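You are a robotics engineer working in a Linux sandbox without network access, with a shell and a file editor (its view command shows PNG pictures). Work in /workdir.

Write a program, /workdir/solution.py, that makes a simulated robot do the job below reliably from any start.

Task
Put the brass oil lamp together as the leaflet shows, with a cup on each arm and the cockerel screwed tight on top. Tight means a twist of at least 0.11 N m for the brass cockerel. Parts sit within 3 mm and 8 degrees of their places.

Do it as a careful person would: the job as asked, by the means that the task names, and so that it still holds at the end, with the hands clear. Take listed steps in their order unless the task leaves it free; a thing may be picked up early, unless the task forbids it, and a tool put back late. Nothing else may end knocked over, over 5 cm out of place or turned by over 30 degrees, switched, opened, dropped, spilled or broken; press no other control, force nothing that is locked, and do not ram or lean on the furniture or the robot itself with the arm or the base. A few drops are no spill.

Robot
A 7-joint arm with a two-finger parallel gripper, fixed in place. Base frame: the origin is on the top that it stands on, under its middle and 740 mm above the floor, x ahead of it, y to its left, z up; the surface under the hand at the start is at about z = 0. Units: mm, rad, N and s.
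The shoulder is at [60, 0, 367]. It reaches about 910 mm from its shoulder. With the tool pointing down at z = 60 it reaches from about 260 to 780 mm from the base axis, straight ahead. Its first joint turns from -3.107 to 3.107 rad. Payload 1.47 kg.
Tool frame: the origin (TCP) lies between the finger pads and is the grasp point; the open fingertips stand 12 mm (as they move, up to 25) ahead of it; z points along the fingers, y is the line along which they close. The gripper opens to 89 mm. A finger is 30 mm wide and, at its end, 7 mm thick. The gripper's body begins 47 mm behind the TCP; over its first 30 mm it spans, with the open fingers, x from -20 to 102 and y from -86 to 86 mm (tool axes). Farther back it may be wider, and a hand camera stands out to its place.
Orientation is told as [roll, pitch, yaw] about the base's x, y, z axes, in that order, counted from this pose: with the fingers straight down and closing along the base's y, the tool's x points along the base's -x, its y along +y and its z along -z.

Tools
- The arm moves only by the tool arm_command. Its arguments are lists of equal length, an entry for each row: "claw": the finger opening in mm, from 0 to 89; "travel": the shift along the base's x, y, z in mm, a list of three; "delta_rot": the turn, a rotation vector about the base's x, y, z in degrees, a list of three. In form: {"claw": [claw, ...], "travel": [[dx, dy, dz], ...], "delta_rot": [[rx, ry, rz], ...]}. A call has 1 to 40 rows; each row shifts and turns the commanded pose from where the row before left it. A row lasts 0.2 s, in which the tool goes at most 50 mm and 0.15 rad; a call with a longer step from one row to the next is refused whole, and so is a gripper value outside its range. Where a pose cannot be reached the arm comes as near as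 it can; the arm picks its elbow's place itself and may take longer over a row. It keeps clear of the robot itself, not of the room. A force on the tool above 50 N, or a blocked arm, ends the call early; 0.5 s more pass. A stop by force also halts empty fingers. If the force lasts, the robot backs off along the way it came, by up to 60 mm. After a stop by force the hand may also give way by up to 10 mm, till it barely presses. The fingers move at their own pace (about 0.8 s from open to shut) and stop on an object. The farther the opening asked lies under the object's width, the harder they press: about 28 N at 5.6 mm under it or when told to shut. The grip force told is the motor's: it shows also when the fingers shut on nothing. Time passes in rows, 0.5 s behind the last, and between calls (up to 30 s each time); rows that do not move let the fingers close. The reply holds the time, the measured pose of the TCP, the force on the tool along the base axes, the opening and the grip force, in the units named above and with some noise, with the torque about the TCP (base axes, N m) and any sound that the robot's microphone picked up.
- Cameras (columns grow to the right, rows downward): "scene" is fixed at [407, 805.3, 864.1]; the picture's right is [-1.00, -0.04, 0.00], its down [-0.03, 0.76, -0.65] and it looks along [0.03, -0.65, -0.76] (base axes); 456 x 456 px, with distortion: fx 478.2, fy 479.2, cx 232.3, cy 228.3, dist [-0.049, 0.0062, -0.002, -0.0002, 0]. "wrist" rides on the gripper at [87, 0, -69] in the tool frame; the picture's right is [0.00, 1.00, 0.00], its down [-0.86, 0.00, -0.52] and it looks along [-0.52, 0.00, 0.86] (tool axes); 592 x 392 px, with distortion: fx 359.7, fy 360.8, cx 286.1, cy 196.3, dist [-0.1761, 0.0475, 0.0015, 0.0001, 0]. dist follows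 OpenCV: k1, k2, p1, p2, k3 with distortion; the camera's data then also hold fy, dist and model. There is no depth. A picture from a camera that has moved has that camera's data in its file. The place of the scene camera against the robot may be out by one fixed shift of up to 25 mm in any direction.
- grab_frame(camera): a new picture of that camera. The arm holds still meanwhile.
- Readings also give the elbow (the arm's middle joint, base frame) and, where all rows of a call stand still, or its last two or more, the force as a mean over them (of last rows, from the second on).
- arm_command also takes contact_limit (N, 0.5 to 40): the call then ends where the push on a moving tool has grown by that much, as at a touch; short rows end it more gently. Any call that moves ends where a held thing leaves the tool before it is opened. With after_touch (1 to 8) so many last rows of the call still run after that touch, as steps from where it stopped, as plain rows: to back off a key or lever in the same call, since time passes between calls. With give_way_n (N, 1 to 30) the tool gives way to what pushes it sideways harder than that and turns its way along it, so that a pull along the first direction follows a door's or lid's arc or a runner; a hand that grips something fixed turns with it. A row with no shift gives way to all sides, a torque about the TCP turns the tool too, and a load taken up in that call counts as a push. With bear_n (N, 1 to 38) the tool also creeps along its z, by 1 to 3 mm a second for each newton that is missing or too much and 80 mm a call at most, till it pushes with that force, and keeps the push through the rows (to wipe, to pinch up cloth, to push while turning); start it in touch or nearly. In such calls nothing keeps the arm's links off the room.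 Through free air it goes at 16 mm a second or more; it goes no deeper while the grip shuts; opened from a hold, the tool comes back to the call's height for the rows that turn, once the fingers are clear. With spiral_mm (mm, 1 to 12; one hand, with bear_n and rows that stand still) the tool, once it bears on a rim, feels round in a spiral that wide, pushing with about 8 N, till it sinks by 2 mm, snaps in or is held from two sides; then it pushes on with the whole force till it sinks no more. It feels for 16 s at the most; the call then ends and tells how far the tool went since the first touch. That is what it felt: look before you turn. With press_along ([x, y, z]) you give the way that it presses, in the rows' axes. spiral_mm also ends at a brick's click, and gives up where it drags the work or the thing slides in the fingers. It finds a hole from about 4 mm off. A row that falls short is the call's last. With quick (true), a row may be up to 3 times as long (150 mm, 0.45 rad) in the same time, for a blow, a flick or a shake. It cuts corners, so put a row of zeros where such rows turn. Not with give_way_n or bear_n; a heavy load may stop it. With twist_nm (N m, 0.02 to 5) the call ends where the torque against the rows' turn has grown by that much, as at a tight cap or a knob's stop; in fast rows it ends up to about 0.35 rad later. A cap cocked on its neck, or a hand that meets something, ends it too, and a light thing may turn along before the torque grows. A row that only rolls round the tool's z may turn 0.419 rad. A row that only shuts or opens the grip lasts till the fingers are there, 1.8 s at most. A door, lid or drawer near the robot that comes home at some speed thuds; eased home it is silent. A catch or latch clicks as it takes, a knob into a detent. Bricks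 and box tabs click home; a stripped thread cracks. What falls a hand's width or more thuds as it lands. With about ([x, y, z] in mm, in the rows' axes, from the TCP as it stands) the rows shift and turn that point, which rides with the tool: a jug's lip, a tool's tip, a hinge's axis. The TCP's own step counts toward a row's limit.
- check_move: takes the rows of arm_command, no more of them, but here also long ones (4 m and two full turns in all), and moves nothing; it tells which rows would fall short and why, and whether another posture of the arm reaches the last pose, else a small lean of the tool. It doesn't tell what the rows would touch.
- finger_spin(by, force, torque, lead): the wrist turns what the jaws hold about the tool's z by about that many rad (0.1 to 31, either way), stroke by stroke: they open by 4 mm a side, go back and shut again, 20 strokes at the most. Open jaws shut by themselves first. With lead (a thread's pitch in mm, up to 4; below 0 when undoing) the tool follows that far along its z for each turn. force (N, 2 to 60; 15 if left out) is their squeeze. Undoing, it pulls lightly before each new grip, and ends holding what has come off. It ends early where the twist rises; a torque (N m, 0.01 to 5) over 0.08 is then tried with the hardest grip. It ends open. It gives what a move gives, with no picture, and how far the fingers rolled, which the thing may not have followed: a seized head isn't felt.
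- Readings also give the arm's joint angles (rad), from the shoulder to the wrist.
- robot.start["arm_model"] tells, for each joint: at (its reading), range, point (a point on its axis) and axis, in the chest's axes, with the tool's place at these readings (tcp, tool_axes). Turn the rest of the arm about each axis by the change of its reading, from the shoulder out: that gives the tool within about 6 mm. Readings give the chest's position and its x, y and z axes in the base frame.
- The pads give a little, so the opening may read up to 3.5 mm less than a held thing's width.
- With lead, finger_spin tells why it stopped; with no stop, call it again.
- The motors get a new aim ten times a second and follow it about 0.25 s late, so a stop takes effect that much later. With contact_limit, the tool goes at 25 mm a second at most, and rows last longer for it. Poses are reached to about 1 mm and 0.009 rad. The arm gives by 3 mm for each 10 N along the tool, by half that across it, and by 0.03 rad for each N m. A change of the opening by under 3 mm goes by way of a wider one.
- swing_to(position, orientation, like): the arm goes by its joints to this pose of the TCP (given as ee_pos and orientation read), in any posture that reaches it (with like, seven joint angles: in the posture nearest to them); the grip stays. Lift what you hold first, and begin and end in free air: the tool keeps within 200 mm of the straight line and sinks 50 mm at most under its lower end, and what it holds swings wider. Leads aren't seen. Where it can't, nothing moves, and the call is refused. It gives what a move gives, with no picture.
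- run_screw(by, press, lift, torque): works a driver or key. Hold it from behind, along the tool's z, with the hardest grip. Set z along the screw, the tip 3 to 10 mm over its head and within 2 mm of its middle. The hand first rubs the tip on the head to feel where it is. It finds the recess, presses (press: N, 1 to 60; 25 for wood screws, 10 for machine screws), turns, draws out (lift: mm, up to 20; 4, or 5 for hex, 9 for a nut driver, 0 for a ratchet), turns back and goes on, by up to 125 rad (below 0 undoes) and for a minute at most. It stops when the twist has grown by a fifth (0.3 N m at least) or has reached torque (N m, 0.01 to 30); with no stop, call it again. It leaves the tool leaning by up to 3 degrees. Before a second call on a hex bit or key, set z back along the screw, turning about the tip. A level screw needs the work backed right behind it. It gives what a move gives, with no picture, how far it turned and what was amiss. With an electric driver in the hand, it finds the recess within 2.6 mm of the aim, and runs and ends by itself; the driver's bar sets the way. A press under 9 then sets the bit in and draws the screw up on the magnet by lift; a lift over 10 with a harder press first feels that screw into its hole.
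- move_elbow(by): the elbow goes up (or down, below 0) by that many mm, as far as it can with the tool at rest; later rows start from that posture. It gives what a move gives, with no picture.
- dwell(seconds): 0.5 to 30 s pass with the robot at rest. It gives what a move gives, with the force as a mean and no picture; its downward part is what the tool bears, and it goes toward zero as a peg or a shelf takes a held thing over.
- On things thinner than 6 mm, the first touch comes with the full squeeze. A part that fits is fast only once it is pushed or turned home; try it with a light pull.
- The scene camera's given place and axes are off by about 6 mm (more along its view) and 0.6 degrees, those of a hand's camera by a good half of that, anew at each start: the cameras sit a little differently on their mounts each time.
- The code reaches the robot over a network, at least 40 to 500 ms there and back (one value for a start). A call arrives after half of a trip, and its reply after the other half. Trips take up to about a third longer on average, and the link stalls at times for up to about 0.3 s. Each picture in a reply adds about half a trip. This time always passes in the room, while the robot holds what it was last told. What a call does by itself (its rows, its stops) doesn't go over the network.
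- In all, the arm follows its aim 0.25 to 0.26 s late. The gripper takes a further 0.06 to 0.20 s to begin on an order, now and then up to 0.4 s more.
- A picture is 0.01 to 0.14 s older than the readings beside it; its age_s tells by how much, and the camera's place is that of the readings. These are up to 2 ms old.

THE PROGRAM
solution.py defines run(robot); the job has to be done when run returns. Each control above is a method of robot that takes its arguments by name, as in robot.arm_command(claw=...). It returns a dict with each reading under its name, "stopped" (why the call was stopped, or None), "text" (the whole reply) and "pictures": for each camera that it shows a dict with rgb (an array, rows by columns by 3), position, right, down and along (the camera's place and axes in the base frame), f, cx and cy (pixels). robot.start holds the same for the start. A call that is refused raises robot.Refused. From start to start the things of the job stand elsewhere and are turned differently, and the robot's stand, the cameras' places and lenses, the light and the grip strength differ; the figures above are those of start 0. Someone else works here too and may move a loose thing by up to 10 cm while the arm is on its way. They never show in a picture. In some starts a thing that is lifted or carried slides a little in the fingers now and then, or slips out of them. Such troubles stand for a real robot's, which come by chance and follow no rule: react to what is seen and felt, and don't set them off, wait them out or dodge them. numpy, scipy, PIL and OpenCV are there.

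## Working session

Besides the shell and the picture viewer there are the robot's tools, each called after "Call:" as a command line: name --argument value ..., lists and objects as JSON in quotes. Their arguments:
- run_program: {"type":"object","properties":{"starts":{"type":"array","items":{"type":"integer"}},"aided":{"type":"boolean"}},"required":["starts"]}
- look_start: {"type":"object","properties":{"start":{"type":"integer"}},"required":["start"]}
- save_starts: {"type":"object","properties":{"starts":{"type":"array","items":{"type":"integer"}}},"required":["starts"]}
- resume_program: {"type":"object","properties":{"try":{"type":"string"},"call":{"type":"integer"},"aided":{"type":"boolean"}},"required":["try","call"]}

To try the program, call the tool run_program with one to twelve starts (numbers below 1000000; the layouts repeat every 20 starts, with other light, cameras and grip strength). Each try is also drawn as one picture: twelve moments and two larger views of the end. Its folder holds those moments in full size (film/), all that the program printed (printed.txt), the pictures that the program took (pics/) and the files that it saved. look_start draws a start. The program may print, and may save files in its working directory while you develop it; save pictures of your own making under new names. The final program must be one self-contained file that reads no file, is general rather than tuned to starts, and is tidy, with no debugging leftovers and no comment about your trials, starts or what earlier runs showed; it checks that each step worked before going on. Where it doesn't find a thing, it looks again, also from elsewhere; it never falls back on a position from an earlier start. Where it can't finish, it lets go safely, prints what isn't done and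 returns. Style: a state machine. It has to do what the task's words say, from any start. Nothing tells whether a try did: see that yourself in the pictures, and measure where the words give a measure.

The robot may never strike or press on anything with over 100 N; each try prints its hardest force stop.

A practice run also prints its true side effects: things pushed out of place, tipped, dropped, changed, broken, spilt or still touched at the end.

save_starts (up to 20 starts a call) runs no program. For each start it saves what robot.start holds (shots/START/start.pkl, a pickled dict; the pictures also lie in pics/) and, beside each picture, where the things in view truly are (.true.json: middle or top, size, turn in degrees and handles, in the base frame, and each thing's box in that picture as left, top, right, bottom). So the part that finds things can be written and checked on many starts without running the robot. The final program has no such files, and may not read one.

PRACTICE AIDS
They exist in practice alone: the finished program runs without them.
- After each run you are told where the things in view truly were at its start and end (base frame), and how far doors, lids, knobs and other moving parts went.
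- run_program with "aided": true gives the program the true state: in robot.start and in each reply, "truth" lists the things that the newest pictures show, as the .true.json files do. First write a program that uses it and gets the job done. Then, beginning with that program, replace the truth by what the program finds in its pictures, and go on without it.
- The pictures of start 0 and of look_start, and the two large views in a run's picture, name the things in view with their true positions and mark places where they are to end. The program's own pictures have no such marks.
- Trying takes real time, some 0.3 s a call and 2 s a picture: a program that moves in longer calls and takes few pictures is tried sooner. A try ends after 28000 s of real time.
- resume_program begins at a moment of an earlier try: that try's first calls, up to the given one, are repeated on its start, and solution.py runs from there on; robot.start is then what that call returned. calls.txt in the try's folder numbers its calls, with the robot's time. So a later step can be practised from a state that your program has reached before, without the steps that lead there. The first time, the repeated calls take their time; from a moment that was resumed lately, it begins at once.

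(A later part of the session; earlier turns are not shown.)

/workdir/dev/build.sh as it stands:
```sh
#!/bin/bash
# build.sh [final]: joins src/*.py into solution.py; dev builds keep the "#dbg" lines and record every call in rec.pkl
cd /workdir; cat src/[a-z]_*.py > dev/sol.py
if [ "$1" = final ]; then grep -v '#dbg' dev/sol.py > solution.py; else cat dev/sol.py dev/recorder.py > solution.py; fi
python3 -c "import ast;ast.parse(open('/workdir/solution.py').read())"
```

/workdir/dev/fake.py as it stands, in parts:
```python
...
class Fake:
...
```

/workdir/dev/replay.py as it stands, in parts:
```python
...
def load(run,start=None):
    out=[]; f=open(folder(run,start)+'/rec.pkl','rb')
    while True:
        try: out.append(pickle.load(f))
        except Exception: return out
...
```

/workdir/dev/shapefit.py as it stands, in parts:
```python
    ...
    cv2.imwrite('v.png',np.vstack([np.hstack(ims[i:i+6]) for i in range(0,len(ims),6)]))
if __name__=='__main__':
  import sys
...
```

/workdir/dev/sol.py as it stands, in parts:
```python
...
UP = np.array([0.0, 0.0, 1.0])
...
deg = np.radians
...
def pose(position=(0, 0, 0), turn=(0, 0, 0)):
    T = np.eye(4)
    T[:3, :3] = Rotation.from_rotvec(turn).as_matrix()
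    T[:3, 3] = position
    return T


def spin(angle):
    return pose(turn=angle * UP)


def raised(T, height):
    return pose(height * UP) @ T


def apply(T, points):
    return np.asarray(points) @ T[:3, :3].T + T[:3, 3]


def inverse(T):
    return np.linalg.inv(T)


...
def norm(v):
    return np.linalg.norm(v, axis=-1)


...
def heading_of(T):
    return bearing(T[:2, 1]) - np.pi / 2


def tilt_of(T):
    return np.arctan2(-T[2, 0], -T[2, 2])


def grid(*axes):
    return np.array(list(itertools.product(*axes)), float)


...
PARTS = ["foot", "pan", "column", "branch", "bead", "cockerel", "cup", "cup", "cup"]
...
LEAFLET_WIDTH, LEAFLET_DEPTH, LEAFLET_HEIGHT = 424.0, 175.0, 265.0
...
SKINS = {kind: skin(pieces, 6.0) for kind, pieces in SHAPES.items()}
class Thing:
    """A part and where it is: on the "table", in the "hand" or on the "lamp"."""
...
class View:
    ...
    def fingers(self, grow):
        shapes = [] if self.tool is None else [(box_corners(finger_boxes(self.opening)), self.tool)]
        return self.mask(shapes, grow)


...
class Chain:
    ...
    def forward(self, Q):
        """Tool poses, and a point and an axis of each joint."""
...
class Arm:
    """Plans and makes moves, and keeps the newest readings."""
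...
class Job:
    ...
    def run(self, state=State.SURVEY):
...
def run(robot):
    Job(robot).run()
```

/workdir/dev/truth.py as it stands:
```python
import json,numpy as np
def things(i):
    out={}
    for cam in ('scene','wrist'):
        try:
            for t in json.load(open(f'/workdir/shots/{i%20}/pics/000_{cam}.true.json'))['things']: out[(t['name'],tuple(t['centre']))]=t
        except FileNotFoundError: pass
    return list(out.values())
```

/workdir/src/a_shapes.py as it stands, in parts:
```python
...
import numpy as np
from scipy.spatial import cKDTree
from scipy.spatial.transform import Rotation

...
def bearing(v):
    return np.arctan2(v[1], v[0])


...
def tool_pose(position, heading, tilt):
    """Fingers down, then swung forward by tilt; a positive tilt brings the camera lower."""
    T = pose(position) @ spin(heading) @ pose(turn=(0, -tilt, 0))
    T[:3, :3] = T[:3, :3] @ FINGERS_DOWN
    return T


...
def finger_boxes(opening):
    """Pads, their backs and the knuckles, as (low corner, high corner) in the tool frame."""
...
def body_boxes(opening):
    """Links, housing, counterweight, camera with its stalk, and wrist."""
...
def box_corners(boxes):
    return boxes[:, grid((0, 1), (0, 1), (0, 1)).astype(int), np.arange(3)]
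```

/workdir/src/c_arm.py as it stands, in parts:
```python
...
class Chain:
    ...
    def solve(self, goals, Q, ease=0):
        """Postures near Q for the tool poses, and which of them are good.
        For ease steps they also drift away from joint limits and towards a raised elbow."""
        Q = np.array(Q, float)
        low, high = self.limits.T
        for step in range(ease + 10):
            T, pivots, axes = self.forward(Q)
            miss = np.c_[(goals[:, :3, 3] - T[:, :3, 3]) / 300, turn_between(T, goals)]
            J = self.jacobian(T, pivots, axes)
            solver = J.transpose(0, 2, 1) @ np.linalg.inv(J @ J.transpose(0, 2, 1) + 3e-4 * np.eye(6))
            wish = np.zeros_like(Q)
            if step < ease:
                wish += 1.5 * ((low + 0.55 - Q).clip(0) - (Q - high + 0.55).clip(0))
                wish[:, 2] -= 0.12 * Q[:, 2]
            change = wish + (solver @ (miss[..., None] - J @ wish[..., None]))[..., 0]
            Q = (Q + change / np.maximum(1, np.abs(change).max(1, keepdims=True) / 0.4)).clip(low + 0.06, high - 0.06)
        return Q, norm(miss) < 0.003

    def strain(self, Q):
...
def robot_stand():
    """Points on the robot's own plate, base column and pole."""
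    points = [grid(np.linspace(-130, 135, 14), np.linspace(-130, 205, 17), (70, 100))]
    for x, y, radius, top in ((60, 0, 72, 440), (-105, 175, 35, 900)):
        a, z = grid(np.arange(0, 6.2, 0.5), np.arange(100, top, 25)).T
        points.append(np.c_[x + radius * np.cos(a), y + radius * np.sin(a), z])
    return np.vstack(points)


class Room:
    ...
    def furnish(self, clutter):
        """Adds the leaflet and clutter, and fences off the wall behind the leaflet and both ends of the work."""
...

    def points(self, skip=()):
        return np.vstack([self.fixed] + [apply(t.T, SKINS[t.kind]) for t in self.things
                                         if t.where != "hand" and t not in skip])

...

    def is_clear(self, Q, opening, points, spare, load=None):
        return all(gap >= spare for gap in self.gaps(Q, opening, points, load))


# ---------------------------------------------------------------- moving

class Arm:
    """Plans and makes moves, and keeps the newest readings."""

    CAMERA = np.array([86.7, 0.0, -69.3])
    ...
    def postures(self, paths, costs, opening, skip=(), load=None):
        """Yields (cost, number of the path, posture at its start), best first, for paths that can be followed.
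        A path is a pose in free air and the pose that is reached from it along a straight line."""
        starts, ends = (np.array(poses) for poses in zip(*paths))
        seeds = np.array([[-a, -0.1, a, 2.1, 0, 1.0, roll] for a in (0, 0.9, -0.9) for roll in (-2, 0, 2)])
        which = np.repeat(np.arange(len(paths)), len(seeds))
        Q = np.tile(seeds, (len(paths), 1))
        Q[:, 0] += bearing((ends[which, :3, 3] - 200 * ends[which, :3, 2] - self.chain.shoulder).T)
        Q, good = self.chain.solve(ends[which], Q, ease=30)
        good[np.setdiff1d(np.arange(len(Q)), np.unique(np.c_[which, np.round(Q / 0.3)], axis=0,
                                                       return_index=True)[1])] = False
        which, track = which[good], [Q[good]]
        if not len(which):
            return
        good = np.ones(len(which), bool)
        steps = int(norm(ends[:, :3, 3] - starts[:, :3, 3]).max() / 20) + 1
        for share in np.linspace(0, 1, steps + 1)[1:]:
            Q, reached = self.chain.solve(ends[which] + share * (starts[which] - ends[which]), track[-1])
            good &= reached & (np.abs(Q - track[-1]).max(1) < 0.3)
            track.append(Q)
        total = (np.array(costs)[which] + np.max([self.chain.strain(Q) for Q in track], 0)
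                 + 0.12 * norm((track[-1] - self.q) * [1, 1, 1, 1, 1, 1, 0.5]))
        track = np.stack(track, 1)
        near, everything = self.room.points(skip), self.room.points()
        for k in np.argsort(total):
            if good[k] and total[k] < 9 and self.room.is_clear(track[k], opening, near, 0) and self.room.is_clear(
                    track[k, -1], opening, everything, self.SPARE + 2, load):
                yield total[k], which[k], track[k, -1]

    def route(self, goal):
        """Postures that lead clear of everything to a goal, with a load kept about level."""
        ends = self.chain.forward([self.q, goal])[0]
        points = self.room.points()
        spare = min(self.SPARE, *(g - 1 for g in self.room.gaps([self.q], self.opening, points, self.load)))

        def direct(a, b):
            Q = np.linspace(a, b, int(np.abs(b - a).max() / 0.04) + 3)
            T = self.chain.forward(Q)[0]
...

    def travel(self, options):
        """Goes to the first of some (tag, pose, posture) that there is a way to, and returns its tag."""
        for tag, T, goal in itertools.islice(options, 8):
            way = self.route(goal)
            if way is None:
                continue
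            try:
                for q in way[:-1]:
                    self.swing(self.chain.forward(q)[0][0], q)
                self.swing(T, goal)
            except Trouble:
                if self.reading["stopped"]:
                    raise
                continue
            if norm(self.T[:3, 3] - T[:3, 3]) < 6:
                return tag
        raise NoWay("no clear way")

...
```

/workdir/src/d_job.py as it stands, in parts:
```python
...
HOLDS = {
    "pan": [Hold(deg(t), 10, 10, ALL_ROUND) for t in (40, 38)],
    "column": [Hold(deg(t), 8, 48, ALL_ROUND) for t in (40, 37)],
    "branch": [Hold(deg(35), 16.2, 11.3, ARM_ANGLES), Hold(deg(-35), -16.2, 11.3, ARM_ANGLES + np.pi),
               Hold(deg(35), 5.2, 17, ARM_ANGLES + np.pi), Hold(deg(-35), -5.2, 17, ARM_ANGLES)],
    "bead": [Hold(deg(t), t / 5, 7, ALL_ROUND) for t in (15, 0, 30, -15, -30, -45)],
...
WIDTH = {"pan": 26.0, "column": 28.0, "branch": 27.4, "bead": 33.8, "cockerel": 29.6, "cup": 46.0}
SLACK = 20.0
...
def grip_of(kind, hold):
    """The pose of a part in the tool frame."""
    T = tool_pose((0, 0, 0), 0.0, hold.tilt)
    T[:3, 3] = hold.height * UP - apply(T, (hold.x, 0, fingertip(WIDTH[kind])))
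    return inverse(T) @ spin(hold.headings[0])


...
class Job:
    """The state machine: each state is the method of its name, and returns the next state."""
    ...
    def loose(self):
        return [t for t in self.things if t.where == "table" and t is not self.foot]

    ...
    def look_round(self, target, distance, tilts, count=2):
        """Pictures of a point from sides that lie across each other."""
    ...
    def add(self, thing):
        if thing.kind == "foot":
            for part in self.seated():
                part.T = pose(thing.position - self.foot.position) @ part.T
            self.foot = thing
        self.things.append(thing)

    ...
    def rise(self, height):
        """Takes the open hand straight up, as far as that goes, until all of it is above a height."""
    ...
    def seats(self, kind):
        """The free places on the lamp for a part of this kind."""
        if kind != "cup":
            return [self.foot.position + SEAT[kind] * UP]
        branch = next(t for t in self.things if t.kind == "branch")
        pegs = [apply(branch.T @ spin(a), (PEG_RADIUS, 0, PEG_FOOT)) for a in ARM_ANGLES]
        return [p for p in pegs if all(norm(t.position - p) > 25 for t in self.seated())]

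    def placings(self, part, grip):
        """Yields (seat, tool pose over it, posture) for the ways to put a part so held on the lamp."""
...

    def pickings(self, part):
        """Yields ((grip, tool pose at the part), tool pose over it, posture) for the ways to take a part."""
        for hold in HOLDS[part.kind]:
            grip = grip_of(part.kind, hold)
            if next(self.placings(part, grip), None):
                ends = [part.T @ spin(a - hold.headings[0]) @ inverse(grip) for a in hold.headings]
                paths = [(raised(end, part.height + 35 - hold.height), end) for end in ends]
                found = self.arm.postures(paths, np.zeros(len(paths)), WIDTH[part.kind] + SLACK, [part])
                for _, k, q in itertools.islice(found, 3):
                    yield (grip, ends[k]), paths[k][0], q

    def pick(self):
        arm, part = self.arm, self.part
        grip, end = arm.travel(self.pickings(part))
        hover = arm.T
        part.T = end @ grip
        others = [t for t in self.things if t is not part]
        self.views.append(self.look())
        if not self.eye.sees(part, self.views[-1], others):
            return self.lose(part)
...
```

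View /workdir/dev/v.png

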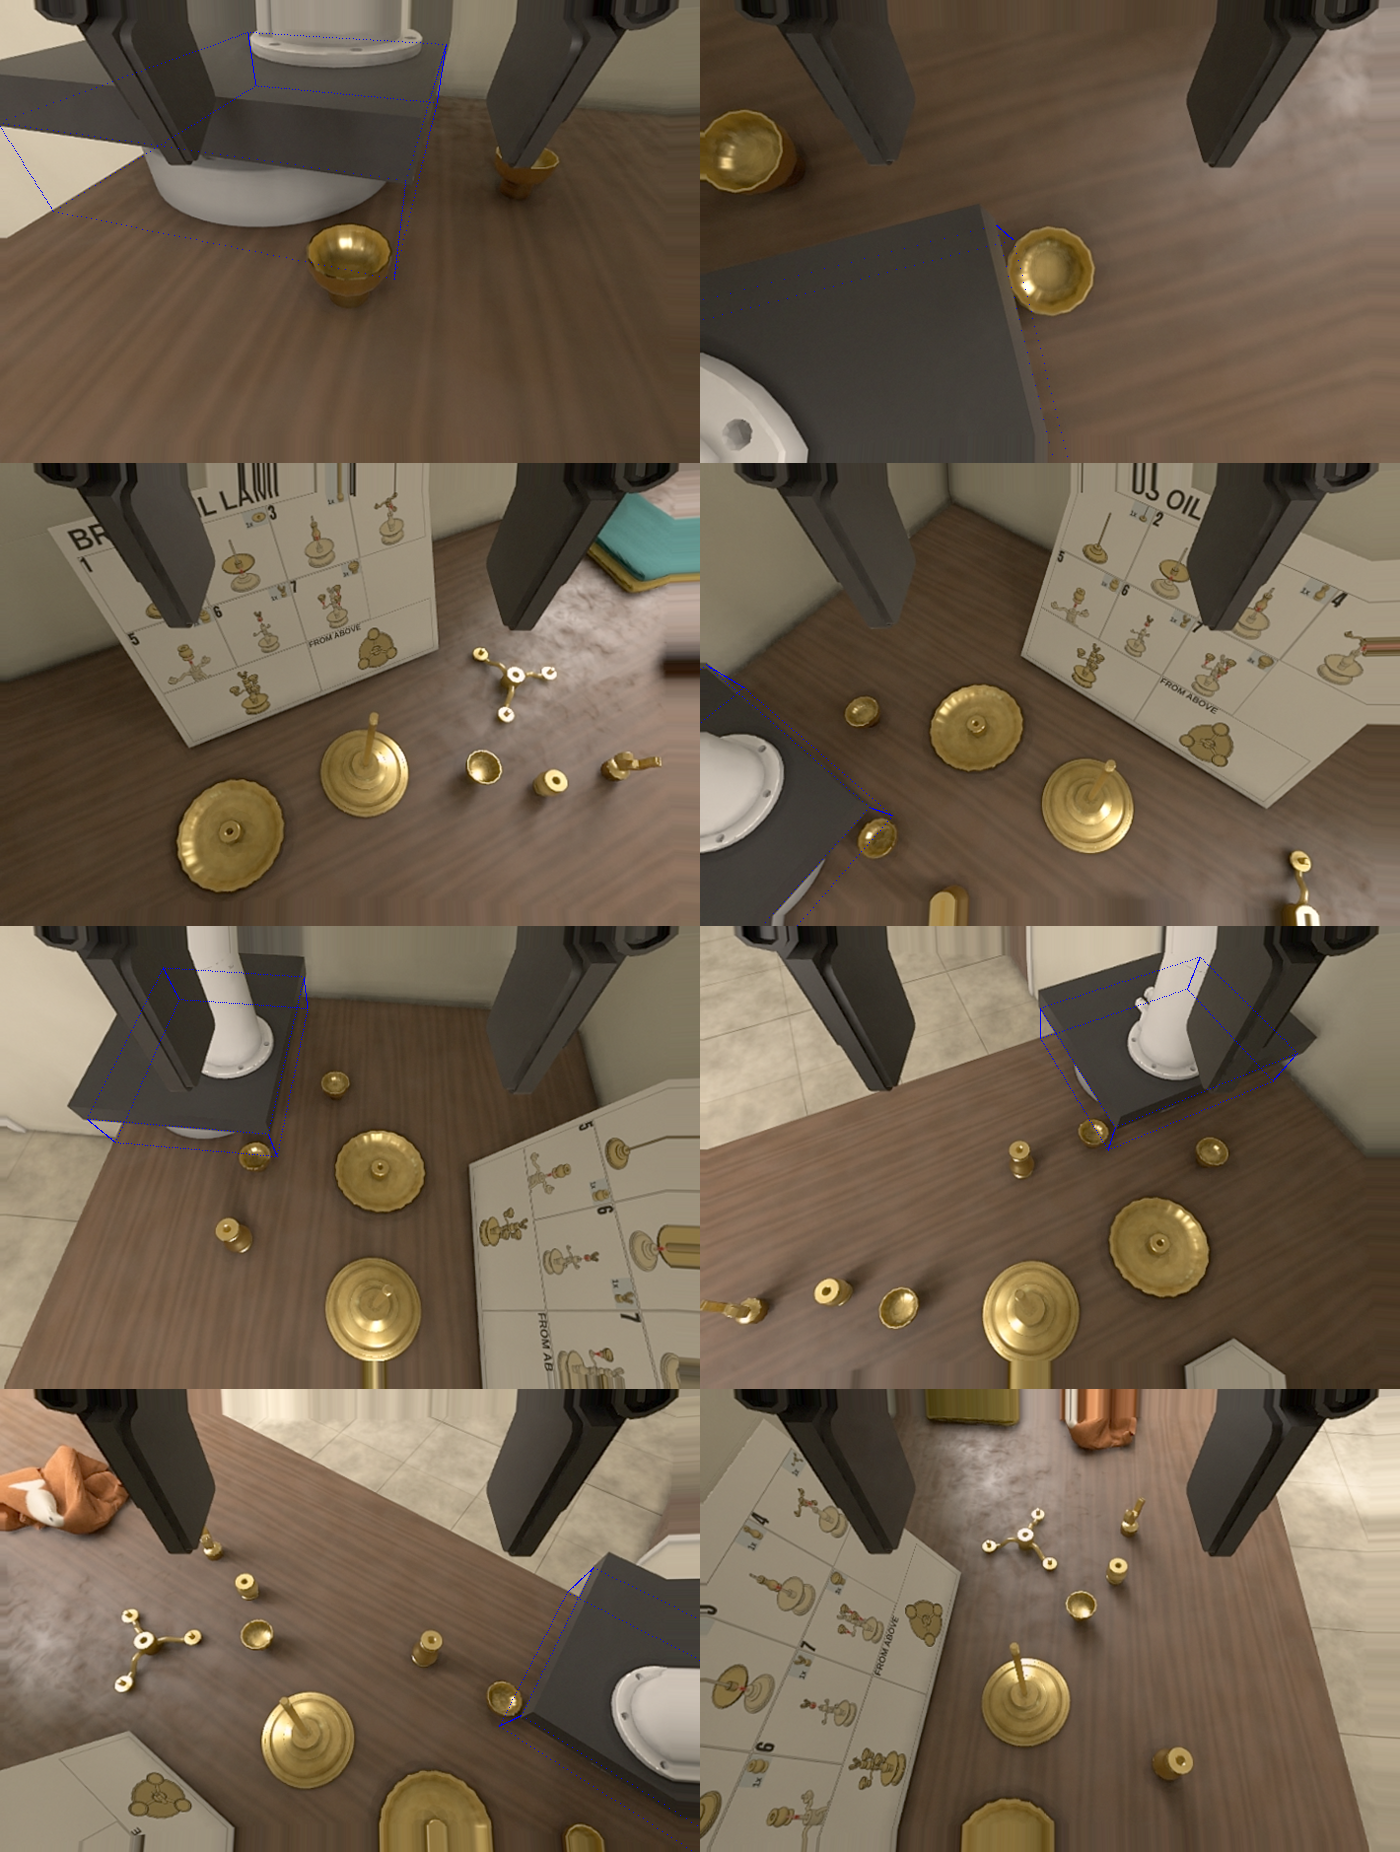

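```bash
cd /workdir/dev; cat > t2.py <<'EOF'
from truth import things
import numpy as np
print(things(3)[0])
for i in range(20):
    T=things(i)
    print(i,len(T),'; '.join(f"{t['name'].split()[-1]} {t['centre'][0]:.0f},{t['centre'][1]:.0f}" + (f" t{t.get('turn')}" if 'leaf' in t['name'] else '') for t in T))
EOF
python3 t2.py
```

```text
{'name': 'lamp foot', 'centre': [301.0, -336.0, 102.0], 'size': [124.0, 124.0, 205.0], 'yaw': -170.0, 'tilt': 0, 'foot_top_z': [0.0, 205.0], 'box': [262, 191, 356, 373]}
0 10 foot 400,88; pan 523,231; column 601,126; branch 251,-61; cup 697,349; cup 527,13; cup 353,331; bead 287,-232; cockerel 282,173; leaflet 614,-100 tNone
1 9 foot 324,154; pan 605,116; column 523,24; branch 273,-241; cup 434,41; cup 666,300; cup 475,211; bead 378,-143; cockerel 418,-36
2 9 foot 300,-131; pan 451,-318; column 260,-308; branch 52,-253; cup 617,-290; cup 470,-77; cup 775,-314; bead 328,-304; cockerel 273,-386
3 9 foot 301,-336; pan 298,-143; column 109,-268; branch 330,-628; cup 232,-481; cup 111,-148; cup 215,-2; bead 177,-556; cockerel 154,-658
4 9 foot 445,104; pan 649,230; column 322,56; branch 378,-91; cup 430,317; cup 559,437; cup 735,375; bead 514,-36; cockerel 222,18
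5 9 foot 390,198; pan 587,111; column 455,311; branch 242,-170; cup 502,-11; cup 675,280; cup 752,355; bead 339,52; cockerel 367,-25
6 10 foot 444,51; pan 747,166; column 536,159; branch 257,-98; cup 776,394; cup 491,241; cup 678,374; bead 360,133; cockerel 146,-241; leaflet 565,-173 tNone
7 10 foot 409,169; pan 645,190; column 530,32; branch 351,-106; cup 538,279; cup 681,352; cup 822,342; bead 377,36; cockerel 291,93; leaflet 648,-104 tNone
8 9 foot 356,201; pan 596,211; column 365,-94; branch 483,52; cup 452,383; cup 743,444; cup 783,348; bead 320,26; cockerel 216,-212
9 9 foot 276,365; pan 339,599; column 393,240; branch 92,382; cup 389,323; cup 213,545; cup 161,712; bead 88,512; cockerel 49,240
10 10 foot 284,50; pan 640,173; column 399,-23; branch 290,-250; cup 743,426; cup 600,341; cup 442,214; bead 462,-4; cockerel 159,-198; leaflet 665,-112 tNone
11 10 foot 311,190; pan 634,208; column 457,-66; branch 476,87; cup 440,270; cup 803,291; cup 620,408; bead 440,-206; cockerel 264,-111; leaflet 737,-2 tNone
12 10 foot 509,80; pan 504,462; column 376,-108; branch 269,102; cup 448,236; cup 543,297; cup 591,192; bead 320,-61; cockerel 229,-147; leaflet 524,-205 tNone
13 9 foot 515,59; pan 685,273; column 303,144; branch 285,-31; cup 507,386; cup 444,189; cup 735,438; bead 361,105; cockerel 420,-112
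14 10 foot 318,202; pan 636,239; column 488,77; branch 235,-33; cup 514,300; cup 525,155; cup 672,443; bead 391,14; cockerel 339,-125; leaflet 674,-54 tNone
15 10 foot 521,31; pan 608,163; column 344,96; branch 327,-136; cup 842,213; cup 425,111; cup 661,292; bead 429,-58; cockerel 249,-2; leaflet 662,-120 tNone
16 10 foot 247,-331; pan 230,-133; column 51,-361; branch 300,-589; cup 367,-48; cup -15,-164; cup 308,132; bead 123,-285; cockerel 165,-480; leaflet 495,-333 tNone
17 10 foot 489,30; pan 477,272; column 587,194; branch 308,-106; cup 309,166; cup 449,428; cup 723,185; bead 214,-6; cockerel 186,-188; leaflet 607,-118 tNone
18 10 foot 591,-188; pan 332,-246; column 220,-385; branch 139,-264; cup 847,-277; cup 731,-311; cup 735,-191; bead 435,-79; cockerel 311,-19; leaflet 496,-480 tNone
19 10 foot 448,291; pan 185,336; column 506,181; branch 639,259; cup 302,123; cup -51,291; cup 26,307; bead 201,117; cockerel 638,125; leaflet 391,528 tNone
```

```bash
cd /workdir; python3 - <<'EOF'
import re
p='src/c_arm.py'; s=open(p).read()
s=s.replace('''    """Points on the robot's own plate, base column and pole."""
    points = [grid(np.linspace(-130, 135, 14), np.linspace(-130, 205, 17), (70, 100))]
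''','''    """Points on the robot's own plate, which overhangs the table, and on its base column and pole."""
    x, y = np.linspace(-130, 135, 40), np.linspace(-130, 205, 49)
    points = [grid(x[::3], y[::3], (70, 100)), grid(x, y[[0, -1]], (70, 85, 100)), grid(x[[0, -1]], y, (70, 85, 100))]
''')
s=s.replace('''    def is_clear(self, Q, opening, points, spare, load=None):
        return all(gap >= spare for gap in self.gaps(Q, opening, points, load))
''','''    def is_clear(self, Q, opening, points, spare, load=None):
        return all(gap >= spare for gap in self.gaps(Q, opening, points, load))

    def can_lift(self, thing, shift):
        """Whether a thing comes away along a straight line without nearing anything."""
        tree, body = cKDTree(self.points([thing])), apply(thing.T, SKINS[thing.kind])
        gaps = [tree.query(body + step, distance_upper_bound=20)[0].min() for step in np.linspace(0 * shift, shift, 12)]
        return min(gaps) > min(gaps[0] - 1, 10)
''')
open(p,'w').write(s)
p='src/d_job.py'; s=open(p).read()
old=s[s.index('    def pickings(self, part):'):s.index('    def pick(self):')]
new='''    def pickings(self, part):
        """Yields ((grip, tool pose at the part), tool pose over it, posture) for the ways to take a part:
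        from straight above or, failing that, along the fingers."""
        for aslant, hold in itertools.product((False, True), HOLDS[part.kind]):
            grip = grip_of(part.kind, hold)
            if next(self.placings(part, grip), None):
                paths = []
                for heading in hold.headings:
                    end = part.T @ spin(heading - hold.headings[0]) @ inverse(grip)
                    paths.append((pose((part.height + 35 - hold.height) * (end[:3, 2] / end[2, 2] if aslant else UP)) @ end, end))
                found = (((grip, paths[k][1]), paths[k][0], q) for _, k, q in
                         self.arm.postures(paths, np.zeros(len(paths)), WIDTH[part.kind] + SLACK, [part])
                         if self.room.can_lift(part, (paths[k][0] - paths[k][1])[:3, 3]))
                yield from itertools.islice(found, 3)

'''
s=s.replace(old,new)
open(p,'w').write(s)
EOF
dev/build.sh; cd dev; cat > plan.py <<'EOF'
# offline planning test over layouts, optionally with parts shifted at random
import sys,time,pickle,os
from rv import *
from fake import Fake
from truth import things as truth
sol.dbg=lambda *a:None
def leaflet_of(i,foot):
    f=f'/workdir/dev/leaf_{i%20}.pkl'
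    if os.path.exists(f): return pickle.load(open(f,'rb'))
    for t in truth(i):
        if t['name']=='leaflet':
            for a in (0,90,180,270):
                T=pose((*t['centre'][:2],0))@spin(deg(t['yaw']+a))
                y=apply(inverse(T),foot)[1]
                if y<0 and a in ((0,180) if t['size'][0]>400 else (90,270)): return T@pose((0,-LEAFLET_DEPTH/2,0))
def make(i):
    R=Fake(i); j=Job(R)
    for t in truth(i):
        k=t['name'].split()[-1]
        if k!='leaflet': j.add(Thing(k,pose((*t['centre'][:2],0))@spin(deg(t['yaw']))))
    j.room.leaflet=leaflet_of(i,j.foot.position)
    if j.room.leaflet is not None: j.room.furnish(np.zeros((0,3)))
    j.look=lambda:None
    j.rise(400)
    return j
def step(j,part):
    arm=j.arm; what='look'
    try:
        j.look_round(part.middle,170+1.5*part.radius,(5,-10,20,-25))
        what='pick'
        grip,end=arm.travel(j.pickings(part)); h=arm.T
        info=f"{np.degrees(tilt_of(end)):.0f}"+('s' if norm((h-end)[:2,3])>5 else '')
        arm.grip(WIDTH[part.kind]); part.where='hand'; arm.load=(part,grip); what='place'
        seat=arm.travel(j.placings(part,grip)); part.T=seat; part.where='lamp'; arm.load=None; arm.grip(89)
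        what='verify'
        j.look_round(j.foot.position+120*UP,260,(30,20,10))
        return info
    except Trouble as e:
        part.T=pose(j.seats(part.kind)[0]) if part.where!='lamp' else part.T; part.where='lamp'; arm.load=None; arm.grip(89)
        return f'FAIL-{what}'
if __name__=='__main__':
    for i in eval(sys.argv[1]):
        j=make(i); out=[]; t0=time.time()
        for part in sorted(j.loose(),key=lambda t:PARTS.index(t.kind)):
            out.append(part.kind[:3]+' '+step(j,part))
        print(i,'L' if j.room.leaflet is not None else '-',' | '.join(out),f'{time.time()-t0:.0f}s',flush=True)
EOF
python3 -c "
from truth import things
print([t for t in things(0) if 'leaf' in t['name']])"
export OMP_NUM_THREADS=1 OPENBLAS_NUM_THREADS=1; (python3 plan.py 'range(0,10)' > p0.txt 2>&1 & python3 plan.py 'range(10,20)' > p1.txt 2>&1; wait); cat p0.txt p1.txt
```

```text
[{'name': 'leaflet', 'centre': [614.0, -100.0, 133.0], 'size': [420.0, 193.0, 265.0], 'yaw': -135.0, 'tilt': 0, 'foot_top_z': [0.0, 265.0], 'box': [-23, -25, 406, 419]}]
Still running in the background as job /tmp/bash_jobs.1000/6f311c1738e7 (pid 2588).
```

```bash
cd /workdir/dev; cat p0.txt p1.txt
```

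```text
0 L pan 40 | col 40 | bra 35 | bea 15 | coc FAIL-pick | cup 15 | cup 15 | cup 15 27s
1 - pan 40 | col 40 | bra 35 | bea 15 | coc -0 | cup 15 | cup 15 | cup 15 40s
2 - pan 40 | col 40 | bra 35 | bea 15 | coc -0 | cup 15 | cup 15 | cup 30 29s
3 - pan 40 | col 40 | bra 35 | bea 15 | coc -0 | cup 15 | cup 30s | cup 30 48s
4 - pan 40 | col 40 | bra 35 | bea 15 | coc FAIL-pick | cup 15 | cup 15 | cup 15 46s
5 - pan 40 | col 40 | bra 35 | bea 15 | coc -0 | cup 15 | cup 15 | cup 15 60s
6 L pan 40 | col 40 | bra 35 | bea 15 | coc -0 | cup 30 | cup 15 | cup FAIL-place 86s
7 L pan 40 | col 40 | bra 35 | bea 15 | coc FAIL-pick | cup FAIL-look | cup 15 | cup 40 66s
8 - pan 40 | col 40 | bra 35 | bea 15 | coc -0 | cup 15 | cup 30 | cup 30 49s
9 - pan 40 | col 40 | bra 35 | bea 15 | coc FAIL-pick | cup 15 | cup 15 | cup 15 43s
10 L pan 40 | col 40 | bra 35 | bea 15 | coc FAIL-pick | cup 30 | cup 15 | cup FAIL-place 34s
11 L pan 40 | col 40 | bra 35 | bea 15 | coc FAIL-place | cup FAIL-look | cup 30 | cup 15 58s
12 L pan 40 | col 40 | bra 35 | bea 15 | coc FAIL-place | cup 15 | cup 15 | cup 15 52s
13 - pan 40 | col 40 | bra 35 | bea 15 | coc -0 | cup 15 | cup 15 | cup FAIL-place 82s
14 L pan 40 | col 40 | bra 35 | bea 15 | coc -0 | cup 15 | cup 15 | cup 15 41s
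15 L pan 40 | col 40 | bra 35 | bea 15 | coc FAIL-place | cup FAIL-look | cup FAIL-place | cup 15 115s
16 L pan 40 | col 40 | bra 35 | bea 15 | coc -0 | cup 15 | cup -55 | cup 15 68s
17 L pan 40 | col 40 | bra 35 | bea 15 | coc FAIL-pick | cup 15 | cup 15 | cup 15 41s
18 L pan 40 | col 40 | bra 35 | bea 15 | coc FAIL-place | cup FAIL-look | cup FAIL-look | cup FAIL-look 88s
```

```bash
cd /workdir/dev; cat p1.txt | tail -1; cat > t3.py <<'EOF'
from plan import *
def stacked(i):
    j=make(i)
    for t in j.loose():
        if t.kind not in('cockerel','cup'): t.T=pose(j.seats(t.kind)[0]); t.where='lamp'
    return j
for i in (0,4,7,9,10,17,11,12,15,18):
    j=stacked(i); part=[t for t in j.things if t.kind=='cockerel'][0]
    grip=grip_of('cockerel',HOLDS['cockerel'][0])
    P=list(j.placings(part,grip))
    ends=[part.T@spin(a)@inverse(grip) for a in (0,np.pi)]
    paths=[(raised(e,part.height+32),e) for e in ends]
    F=list(j.arm.postures(paths,[0,0],49,[part]))
    print(i,part.position,np.degrees([heading_of(e) for e in ends]),len(P),len(F),[j.room.can_lift(part,(a-b)[:3,3]) for a,b in paths])
    for c,k,q in F[:3]: print('   ',round(c,2),k,q)
    for s,T,q in P[:2]: print('   P',round(np.degrees(heading_of(T))),q)
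EOF
python3 t3.py
```

```text
18 L pan 40 | col 40 | bra 35 | bea 15 | coc FAIL-place | cup FAIL-look | cup FAIL-look | cup FAIL-look 88s
0 [282. 173.   0.] [  57. -123.] 33 1 [np.True_, np.True_]
    1.53 1 [ 0.75 -0.15 -0.09  2.92 -0.04  0.37 -0.31]
   P -30 [ 0.26 -0.3  -0.    2.57 -0.    0.88 -2.36]
   P -45 [ 0.25 -0.3  -0.    2.57 -0.    0.88 -2.1 ]
4 [222.  18.   0.] [-152.   28.] 27 0 [np.True_, np.True_]
   P -30 [ 0.27 -0.14 -0.    2.41 -0.    0.87 -2.35]
   P -45 [ 0.26 -0.14 -0.    2.41  0.    0.87 -2.09]
7 [291.  93.   0.] [-133.   47.] 27 0 [np.True_, np.True_]
   P -15 [ 0.45 -0.18 -0.    2.45 -0.    0.87 -2.43]
   P -30 [ 0.45 -0.18 -0.    2.45 -0.    0.87 -2.17]
9 [ 49. 240.   0.] [ -39. -219.] 24 0 [np.True_, np.True_]
   P -15 [ 1.03 -0.06  0.    2.32  0.    0.88 -1.84]
   P -30 [ 1.03 -0.06  0.    2.32  0.    0.88 -1.58]
10 [ 159. -198.    0.] [-161.   19.] 22 0 [np.True_, np.True_]
   P -90 [ 0.19 -0.84  0.03  2.92  0.03  1.06 -1.38]
   P -75 [ 0.2  -0.84  0.02  2.92  0.02  1.06 -1.63]
17 [ 186. -188.    0.] [-103.   77.] 25 0 [np.True_, np.True_]
   P -45 [ 0.26 -0.04 -0.19  2.3  -0.01  0.88 -2.28]
   P -60 [ 0.26 -0.04 -0.19  2.3  -0.01  0.88 -2.02]
11 [ 264. -111.    0.] [-166.   14.] 32 1 [np.True_, np.True_]
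    1.65 1 [ 0.72  0.55 -1.5   2.69 -2.15 -0.67 -1.89]
   P -15 [ 0.65 -0.44 -0.    2.68 -0.    0.9  -2.23]
   P 0 [ 0.66 -0.44 -0.01  2.68 -0.    0.9  -2.49]
12 [ 229. -147.    0.] [  71. -109.] 26 1 [np.True_, np.True_]
    2.42 0 [-0.13  0.14 -0.66  2.6  -2.94 -0.44 -2.21]
   P -120 [ 0.34  0.04 -0.16  2.21  0.01  0.89 -0.88]
   P -120 [ 0.17  0.04  0.01  2.21 -0.    0.89 -0.87]
15 [249.  -2.   0.] [-226.  -46.] 25 1 [np.True_, np.True_]
    2.27 1 [-1.34  1.23  1.65  2.93  1.72 -1.26  2.38]
   P -45 [ 0.22  0.06 -0.16  2.18  0.01  0.9  -2.3 ]
   P -60 [ 0.22  0.06 -0.15  2.18  0.01  0.9  -2.04]
18 [311. -19.   0.] [  79. -101.] 21 2 [np.True_, np.True_]
    0.96 1 [-0.72  0.23  0.75  2.51  2.79 -0.48  2.09]
    1.37 0 [ 0.72  0.27 -0.95  2.53 -2.67 -0.5  -2.01]
   P -150 [-0.34  0.37 -0.    1.76  0.    1.01 -0.87]
   P -135 [-0.34  0.37 -0.    1.76  0.    1.01 -1.13]
```

```bash
cd /workdir/dev; cat > t3.py <<'EOF'
from plan import *
import cProfile,pstats
old=Arm.route
def route(self,goal):
    t=time.time(); w=old(self,goal)
    if w is None: print('   no route',self.q,goal,self.T[:3,3],self.chain.forward(goal)[0][0][:3,3],f'{time.time()-t:.1f}s')
    return w
Arm.route=route
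def go():
  for i in (6,10,13):
    j=make(i)
    for part in sorted(j.loose(),key=lambda t:PARTS.index(t.kind)):
        print(i,part.kind,part.position,step(j,part))
cProfile.run('go()','prof')
pstats.Stats('prof').sort_stats('cumtime').print_stats(18)
EOF
export OMP_NUM_THREADS=1 OPENBLAS_NUM_THREADS=1; python3 t3.py | cut -c1-200
```

```text
6 pan [747. 166.   0.] 40
6 column [536. 159.   0.] 40
6 branch [257. -98.   0.] 35
6 bead [360. 133.   0.] 15
6 cockerel [ 146. -241.    0.] -0
6 cup [776. 394.   0.] 30
6 cup [491. 241.   0.] 15
   no route [ 0.52  1.09 -0.06  1.1   0.35  0.83  1.99] [-0.15 -0.28  0.04  2.7   0.41  0.73  1.41] [677.59 371.07  91.64] [397.98   2.88 216.14] 7.2s
   no route [ 0.52  1.09 -0.06  1.1   0.35  0.83  1.99] [-0.01 -0.29 -0.11  2.7   0.35  0.71  1.45] [677.59 371.07  91.64] [397.98   2.88 216.14] 6.2s
   no route [ 0.52  1.09 -0.06  1.1   0.35  0.83  1.99] [-0.17 -0.33  0.08  2.76  0.45  0.65  1.65] [677.59 371.07  91.64] [397.26   3.18 216.14] 7.2s
   no route [ 0.52  1.09 -0.06  1.1   0.35  0.83  1.99] [ 0.05 -0.29 -0.17  2.71  0.33  0.71  1.47] [677.59 371.07  91.64] [397.98   2.88 216.14] 6.0s
   no route [ 0.52  1.09 -0.06  1.1   0.35  0.83  1.99] [ 0.05 -0.34 -0.15  2.77  0.33  0.62  1.74] [677.59 371.07  91.64] [397.26   3.18 216.14] 7.8s
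   no route [ 0.52  1.09 -0.06  1.1   0.35  0.83  1.99] [-0.31 -0.29  0.2   2.7   0.48  0.75  1.36] [677.59 371.07  91.64] [397.98   2.88 216.14] 6.9s
   no route [ 0.52  1.09 -0.06  1.1   0.35  0.83  1.99] [-0.34 -0.34  0.26  2.75  0.53  0.68  1.59] [677.59 371.07  91.64] [397.26   3.18 216.14] 8.0s
   no route [ 0.52  1.09 -0.06  1.1   0.35  0.83  1.99] [-0.19 -0.37  0.13  2.81  0.46  0.57  1.93] [677.59 371.07  91.64] [396.65   3.65 216.14] 8.1s
6 cup [678. 374.   0.] FAIL-place
10 pan [640. 173.   0.] 40
10 column [399. -23.   0.] 40
10 branch [ 290. -250.    0.] 35
10 bead [462.  -4.   0.] 15
10 cockerel [ 159. -198.    0.] FAIL-pick
10 cup [743. 426.   0.] 30
10 cup [600. 341.   0.] 15
   no route [ 1.08  0.74  0.    2.31  1.52 -0.78 -0.12] [ 2.59 -1.6  -1.25  2.81 -1.07  2.47 -2.85] [432.94 217.3   91.37] [217.36  74.92 215.87] 5.2s
10 cup [442. 214.   0.] FAIL-place
13 pan [685. 273.   0.] 40
13 column [303. 144.   0.] 40
13 branch [285. -31.   0.] 35
13 bead [361. 105.   0.] 15
13 cockerel [ 420. -112.    0.] -0
13 cup [507. 386.   0.] 15
13 cup [444. 189.   0.] 15
   no route [ 0.8   1.28 -0.43  0.96  0.83  0.51  2.57] [ 0.01 -0.22  0.03  2.73  1.02  0.42  1.48] [730.31 434.06  91.6 ] [448.85  38.11 216.1 ] 4.1s
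   no route [ 0.8   1.28 -0.43  0.96  0.83  0.51  2.57] [ 0.18 -0.22 -0.14  2.74  0.97  0.39  1.52] [730.31 434.06  91.6 ] [448.85  38.11 216.1 ] 4.1s
   no route [ 0.8   1.28 -0.43  0.96  0.83  0.51  2.57] [-0.16 -0.22  0.19  2.72  1.06  0.45  1.46] [730.31 434.06  91.6 ] [448.85  38.11 216.1 ] 3.6s
   no route [ 0.8   1.28 -0.43  0.96  0.83  0.51  2.57] [ 0.42 -0.24 -0.39  2.75  0.88  0.34  1.58] [730.31 434.06  91.6 ] [448.85  38.11 216.1 ] 4.1s
   no route [ 0.8   1.28 -0.43  0.96  0.83  0.51  2.57] [-0.04 -0.24  0.2   2.78  1.15  0.24  1.7 ] [730.31 434.06  91.6 ] [447.88  39.37 216.1 ] 3.8s
   no route [ 0.8   1.28 -0.43  0.96  0.83  0.51  2.57] [ 0.04 -0.24  0.12  2.78  1.13  0.23  1.72] [730.31 434.06  91.6 ] [447.88  39.37 216.1 ] 4.0s
   no route [ 0.8   1.28 -0.43  0.96  0.83  0.51  2.57] [ 0.12 -0.24  0.03  2.79  1.09  0.21  1.74] [730.31 434.06  91.6 ] [447.88  39.37 216.1 ] 3.9s
   no route [ 0.8   1.28 -0.43  0.96  0.83  0.51  2.57] [-0.97 -0.78  1.43  2.76  1.37  0.4   2.7 ] [730.31 434.06  91.6 ] [447.27  44.02 216.1 ] 1.5s
13 cup [735. 438.   0.] FAIL-place
Mon Dec 21 20:59:16 2026    prof

         14584378 function calls (14575473 primitive calls) in 216.146 seconds

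   Ordered by: cumulative time
   List reduced from 364 to 18 due to restriction <18>

   ncalls  tottime  percall  cumtime  percall filename:lineno(function)
        1    0.000    0.000  216.146  216.146 {built-in method builtins.exec}
        1    0.000    0.000  216.146  216.146 <string>:1(<module>)
        1    0.001    0.001  216.146  216.146 /workdir/dev/t3.py:9(go)
       24    0.005    0.000  215.686    8.987 /workdir/dev/plan.py:26(step)
      135    0.005    0.000  213.724    1.583 /workdir/dev/sol.py:922(travel)
1087/1066    0.003    0.000  130.560    0.122 {built-in method builtins.next}
    44088   49.093    0.001  129.431    0.003 /workdir/dev/sol.py:731(gaps)
     4232    0.072    0.000  129.070    0.030 /workdir/dev/sol.py:758(is_clear)
55545/47081    0.104    0.000  129.069    0.003 {built-in method builtins.all}
    43792    0.085    0.000  128.947    0.003 /workdir/dev/sol.py:759(<genexpr>)
      148    0.003    0.000  127.906    0.864 /workdir/dev/t3.py:4(route)
      148    0.125    0.001  127.874    0.864 /workdir/dev/sol.py:884(route)
     2996    0.216    0.000  122.159    0.041 /workdir/dev/sol.py:890(direct)
     1702    0.017    0.000  111.967    0.066 /workdir/dev/sol.py:916(<genexpr>)
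      481    0.122    0.000   82.968    0.172 /workdir/dev/sol.py:855(postures)
     1184    7.872    0.007   77.263    0.065 /workdir/dev/sol.py:664(solve)
       44    0.010    0.000   64.345    1.462 /workdir/dev/sol.py:1040(look_round)
       88    0.135    0.002   64.322    0.731 /workdir/dev/sol.py:940(aim_at)
```

```bash
cd /workdir; python3 - <<'EOF'
p='src/a_shapes.py'; s=open(p).read()
s=s.replace("from scipy.spatial import cKDTree\n","from scipy.sparse.csgraph import dijkstra\nfrom scipy.spatial import cKDTree\n")
open(p,'w').write(s)
p='src/c_arm.py'; s=open(p).read()
old=s[s.index('    def points(self, skip=()):'):s.index('# ---------------------------------------------------------------- moving')]
new='''    def obstacles(self, skip=()):
        return cKDTree(np.vstack([self.fixed] + [apply(t.T, SKINS[t.kind]) for t in self.things
                                                 if t.where != "hand" and t not in skip]), balanced_tree=False)

    def gaps(self, Q, opening, obstacles, load=None):
        """For each posture, the room to spare round the fingers, the hand, the arm and a load (thing, grip)."""
        fingers, body = finger_boxes(opening), body_boxes(opening)
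        boxes = np.vstack([fingers, body])
        margins = np.r_[np.full(len(fingers), 2.0), np.full(len(body), 7.0)]
        centres, halves, corners = boxes.mean(1), np.ptp(boxes, axis=1) / 2, box_corners(boxes)
        radii = np.array([90.0, 65, 65, 65, 65, 65, 90])
        for T, pivots, axes in zip(*self.chain.forward(Q)):
            hand = apply(T, corners)
            balls = np.vstack([pivots[3], pivots[4] - np.outer(np.arange(250, 0, -50), axes[4]), pivots[4]])
            gap = [25.0, (hand[..., 2].min(1) - margins).min() - self.floor, (balls[:, 2] - radii).min(),
                   (obstacles.query(balls[1:], distance_upper_bound=120)[0] - radii[1:]).min()]
            if self.fence:
                x, y, _ = apply(inverse(self.leaflet), np.vstack([hand.reshape(-1, 3), balls])).T
                size = np.r_[np.zeros(len(x) - len(radii)), radii - 15]
                gap.append(np.min([x - self.fence[0], self.fence[1] - x, self.fence[2] - y] - size) + 10)
            local = (obstacles.data[obstacles.data[:, 2] > hand[..., 2].min() - 32] - T[:3, 3]) @ T[:3, :3]
            near = local[(np.abs(local - (28, 0, -135)) < (115, 120, 190)).all(1)]
            if len(near):
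                gap.append((norm((np.abs(near[:, None] - centres) - halves).clip(0)) - margins).min())
            if load:
                body = apply(T @ load[1], SKINS[load[0].kind][::3])
                gap += [obstacles.query(body, distance_upper_bound=30)[0].min() - 4, body[:, 2].min()]
            yield min(gap)

    def is_clear(self, Q, opening, obstacles, spare, load=None):
        Q = np.atleast_2d(Q)
        coarse_first = np.argsort(np.arange(len(Q)) % 4, kind="stable")
        return all(gap >= spare for gap in self.gaps(Q[coarse_first], opening, obstacles, load))

    def can_lift(self, thing, shift):
        """Whether a thing comes away along a straight line without nearing anything."""
        obstacles, body = self.obstacles([thing]), apply(thing.T, SKINS[thing.kind])
        gaps = [obstacles.query(body + step, distance_upper_bound=20)[0].min()
                for step in np.linspace(0 * shift, shift, 12)]
        return min(gaps) > min(gaps[0] - 1, 10)


'''
s=s.replace(old,new)
s=s.replace("near, everything = self.room.points(skip), self.room.points()","near, everything = self.room.obstacles(skip), self.room.obstacles()")
s=s.replace("        return Q, norm(miss) < 0.003\n","        return Q, (norm(miss) < 0.003) & (np.abs(Q[:, 4]) < 2.1)\n")
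s=s.replace('''        """Postures near Q for the tool poses, and which of them are good.
''','''        """Postures near Q for the tool poses, and which of them are good: on target, the wrist not turned over.
''')
old=s[s.index('    def route(self, goal):'):s.index('    def travel(self, options):')]
new='''    def stations(self, goal):
        """Postures to pass through on the way to a goal: round both ends, and on arcs at several heights."""
        ends = self.chain.forward([self.q, goal])[0]
        poses, seeds = [], []
        for T, q in zip(ends, (self.q, goal)):
            for shift in (-80 * T[:3, 2], -160 * T[:3, 2], (80, 0, 50), (-80, 0, 50), (0, 80, 50), (0, -80, 50)):
                poses.append(pose(shift) @ T)
                seeds.append(q)
        between = np.linspace(self.q, goal, int(np.abs(goal - self.q).max() / 0.5) + 3)
        headings = [heading_of(T) for T in self.chain.forward(between)[0]]
        polar = np.linspace(*[(norm(d[:2]), bearing(d), T[2, 3], tilt_of(T))
                              for T in ends for d in [T[:3, 3] - self.chain.shoulder]], len(between))
        for height, out in itertools.product((170, 250, 330, 410), (0, 90, -110)):
            for (r, a, z, tilt), heading, q in zip(polar, headings, between):
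                place = self.chain.shoulder[:2] + (r + out) * np.array([np.cos(a), np.sin(a)])
                poses.append(tool_pose((*place, max(z, height)), heading, tilt))
                seeds.append(q)
        Q, good = self.chain.solve(np.array(poses), seeds)
        return np.unique(np.vstack([between[1:-1], Q[good]]), axis=0)

    def route(self, goal):
        """Postures that lead clear of everything to a goal, with a load kept about level."""
        obstacles = self.room.obstacles()
        spare = min(self.SPARE, *(g - 1 for g in self.room.gaps([self.q], self.opening, obstacles, self.load)))

        def direct(a, b):
            Q = np.linspace(a, b, int(np.abs(b - a).max() / 0.04) + 3)
            T = self.chain.forward(Q)[0]
            places, tips = T[:, :3, 3], T[:, 2, :3]
            return (norm(places - np.linspace(places[0], places[-1], len(Q))).max() < 110
                    and places[:, 2].min() > min(places[[0, -1], 2]) - 25
                    and (not self.load or norm(tips - np.linspace(tips[0], tips[-1], len(Q))).max() < 0.3)
                    and self.room.is_clear(Q, self.opening, obstacles, spare if a is here else self.SPARE, self.load))

        here = self.q
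        if direct(here, goal):
            return [goal]
        nodes = self.stations(goal)
        free = np.array(list(self.room.gaps(nodes, self.opening, obstacles, self.load))) > self.SPARE + 2
        nodes = [here, goal, *nodes[free]]
        apart = norm(np.array(nodes)[:, None] - np.array(nodes))
        lengths, passed = 0.5 + apart + 0.2 * apart ** 2, set()
        for _ in range(150):
            way = [1]
            before = dijkstra(lengths, indices=0, return_predecessors=True)[1]
            while way[0] > 0:
                way.insert(0, before[way[0]])
            if way[0] < 0:
                break
            legs = list(zip(way, way[1:]))
            for a, b in [legs[-1]] + legs[:-1]:
                if (a, b) not in passed and not direct(nodes[a], nodes[b]):
                    lengths[a, b] = 0
                    break
                passed.add((a, b))
            else:
                return [nodes[k] for k in way[1:]]
        return None

'''
s=s.replace(old,new)
open(p,'w').write(s)
EOF
dev/build.sh; cd dev; sed -i 's/^    j.look=lambda:None/    j.look=lambda:None/' plan.py; python3 - <<'EOF'
p='/workdir/dev/plan.py'; s=open(p).read()
s=s.replace("if __name__","""_route=Arm.route; NR=[0]
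def route(self,goal):
    w=_route(self,goal); NR[0]+=w is None; return w
Arm.route=route
if __name__""").replace("f'{time.time()-t0:.0f}s'","f'{time.time()-t0:.0f}s noroute {NR[0]} swings {j.robot.n}'").replace("out=[]; t0","NR[0]=0; out=[]; t0")
open(p,'w').write(s)
EOF
export OMP_NUM_THREADS=1 OPENBLAS_NUM_THREADS=1; (python3 plan.py 'range(0,10)' > p0.txt 2>&1 & python3 plan.py 'range(10,20)' > p1.txt 2>&1; wait); cat p0.txt p1.txt
```

```text
0 L pan 40 | col 40 | bra 35 | bea 15 | coc FAIL-pick | cup 15 | cup 15 | cup 15 27s noroute 0 swings 66
1 - pan 40 | col 40 | bra 35 | bea 15 | coc -0 | cup 15 | cup 15 | cup 15 30s noroute 0 swings 72
2 - pan 40 | col 40 | bra 35 | bea 15 | coc -0 | cup 15 | cup 15 | cup 30 27s noroute 0 swings 72
3 - pan 40 | col 40 | bra 35 | bea 15 | coc -0 | cup 15 | cup 30s | cup 30 32s noroute 0 swings 73
4 - pan 40 | col 40 | bra 35 | bea 15 | coc FAIL-pick | cup 15 | cup 15 | cup 15 25s noroute 0 swings 71
5 - pan 40 | col 40 | bra 35 | bea 15 | coc -0 | cup 15 | cup 15 | cup 15 32s noroute 0 swings 74
6 L pan 40 | col 40 | bra 35 | bea 15 | coc -0 | cup 30 | cup 15 | cup 15 37s noroute 0 swings 79
7 L pan 40 | col 40 | bra 35 | bea 15 | coc FAIL-pick | cup 15 | cup 15 | cup 40 36s noroute 0 swings 72
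8 - pan 40 | col 40 | bra 35 | bea 15 | coc -0 | cup 15 | cup 30 | cup 30 35s noroute 0 swings 78
9 - pan 40 | col 40 | bra 35 | bea 15 | coc FAIL-pick | cup 15 | cup 15 | cup 15 27s noroute 0 swings 69
10 L pan 40 | col 40 | bra 35 | bea 15 | coc FAIL-pick | cup 30 | cup 15 | cup -45 31s noroute 0 swings 71
11 L pan 40 | col 40 | bra 35 | bea 15 | coc FAIL-pick | cup 15 | cup 30 | cup -0 33s noroute 3 swings 69
12 L pan 40 | col 40 | bra 35 | bea 15 | coc FAIL-pick | cup 15 | cup 15 | cup 15 28s noroute 0 swings 72
13 - pan 40 | col 40 | bra 35 | bea 15 | coc -0 | cup 15 | cup 15 | cup 30 26s noroute 0 swings 78
14 L pan 40 | col 40 | bra 35 | bea 15 | coc -0 | cup 15 | cup 15 | cup 15 27s noroute 0 swings 74
15 L pan 40 | col 40 | bra 35 | bea 15 | coc FAIL-pick | cup 30 | cup 15 | cup 15 38s noroute 2 swings 74
16 L pan 40 | col 40 | bra 35 | bea 15 | coc -0 | cup 15 | cup -55 | cup 15 47s noroute 0 swings 84
17 L pan 40 | col 40 | bra 35 | bea 15 | coc FAIL-pick | cup 15 | cup 15 | cup 15 30s noroute 1 swings 69
18 L pan 40 | col 40 | bra 35 | bea 15 | coc FAIL-pick | cup FAIL-pick | cup 15 | cup FAIL-pick 45s noroute 8 swings 62
19 L pan 40 | col 40 | bra -35 | bea 15 | coc -0 | cup 15 | cup 15 | cup 15 28s noroute 0 swings 79
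```

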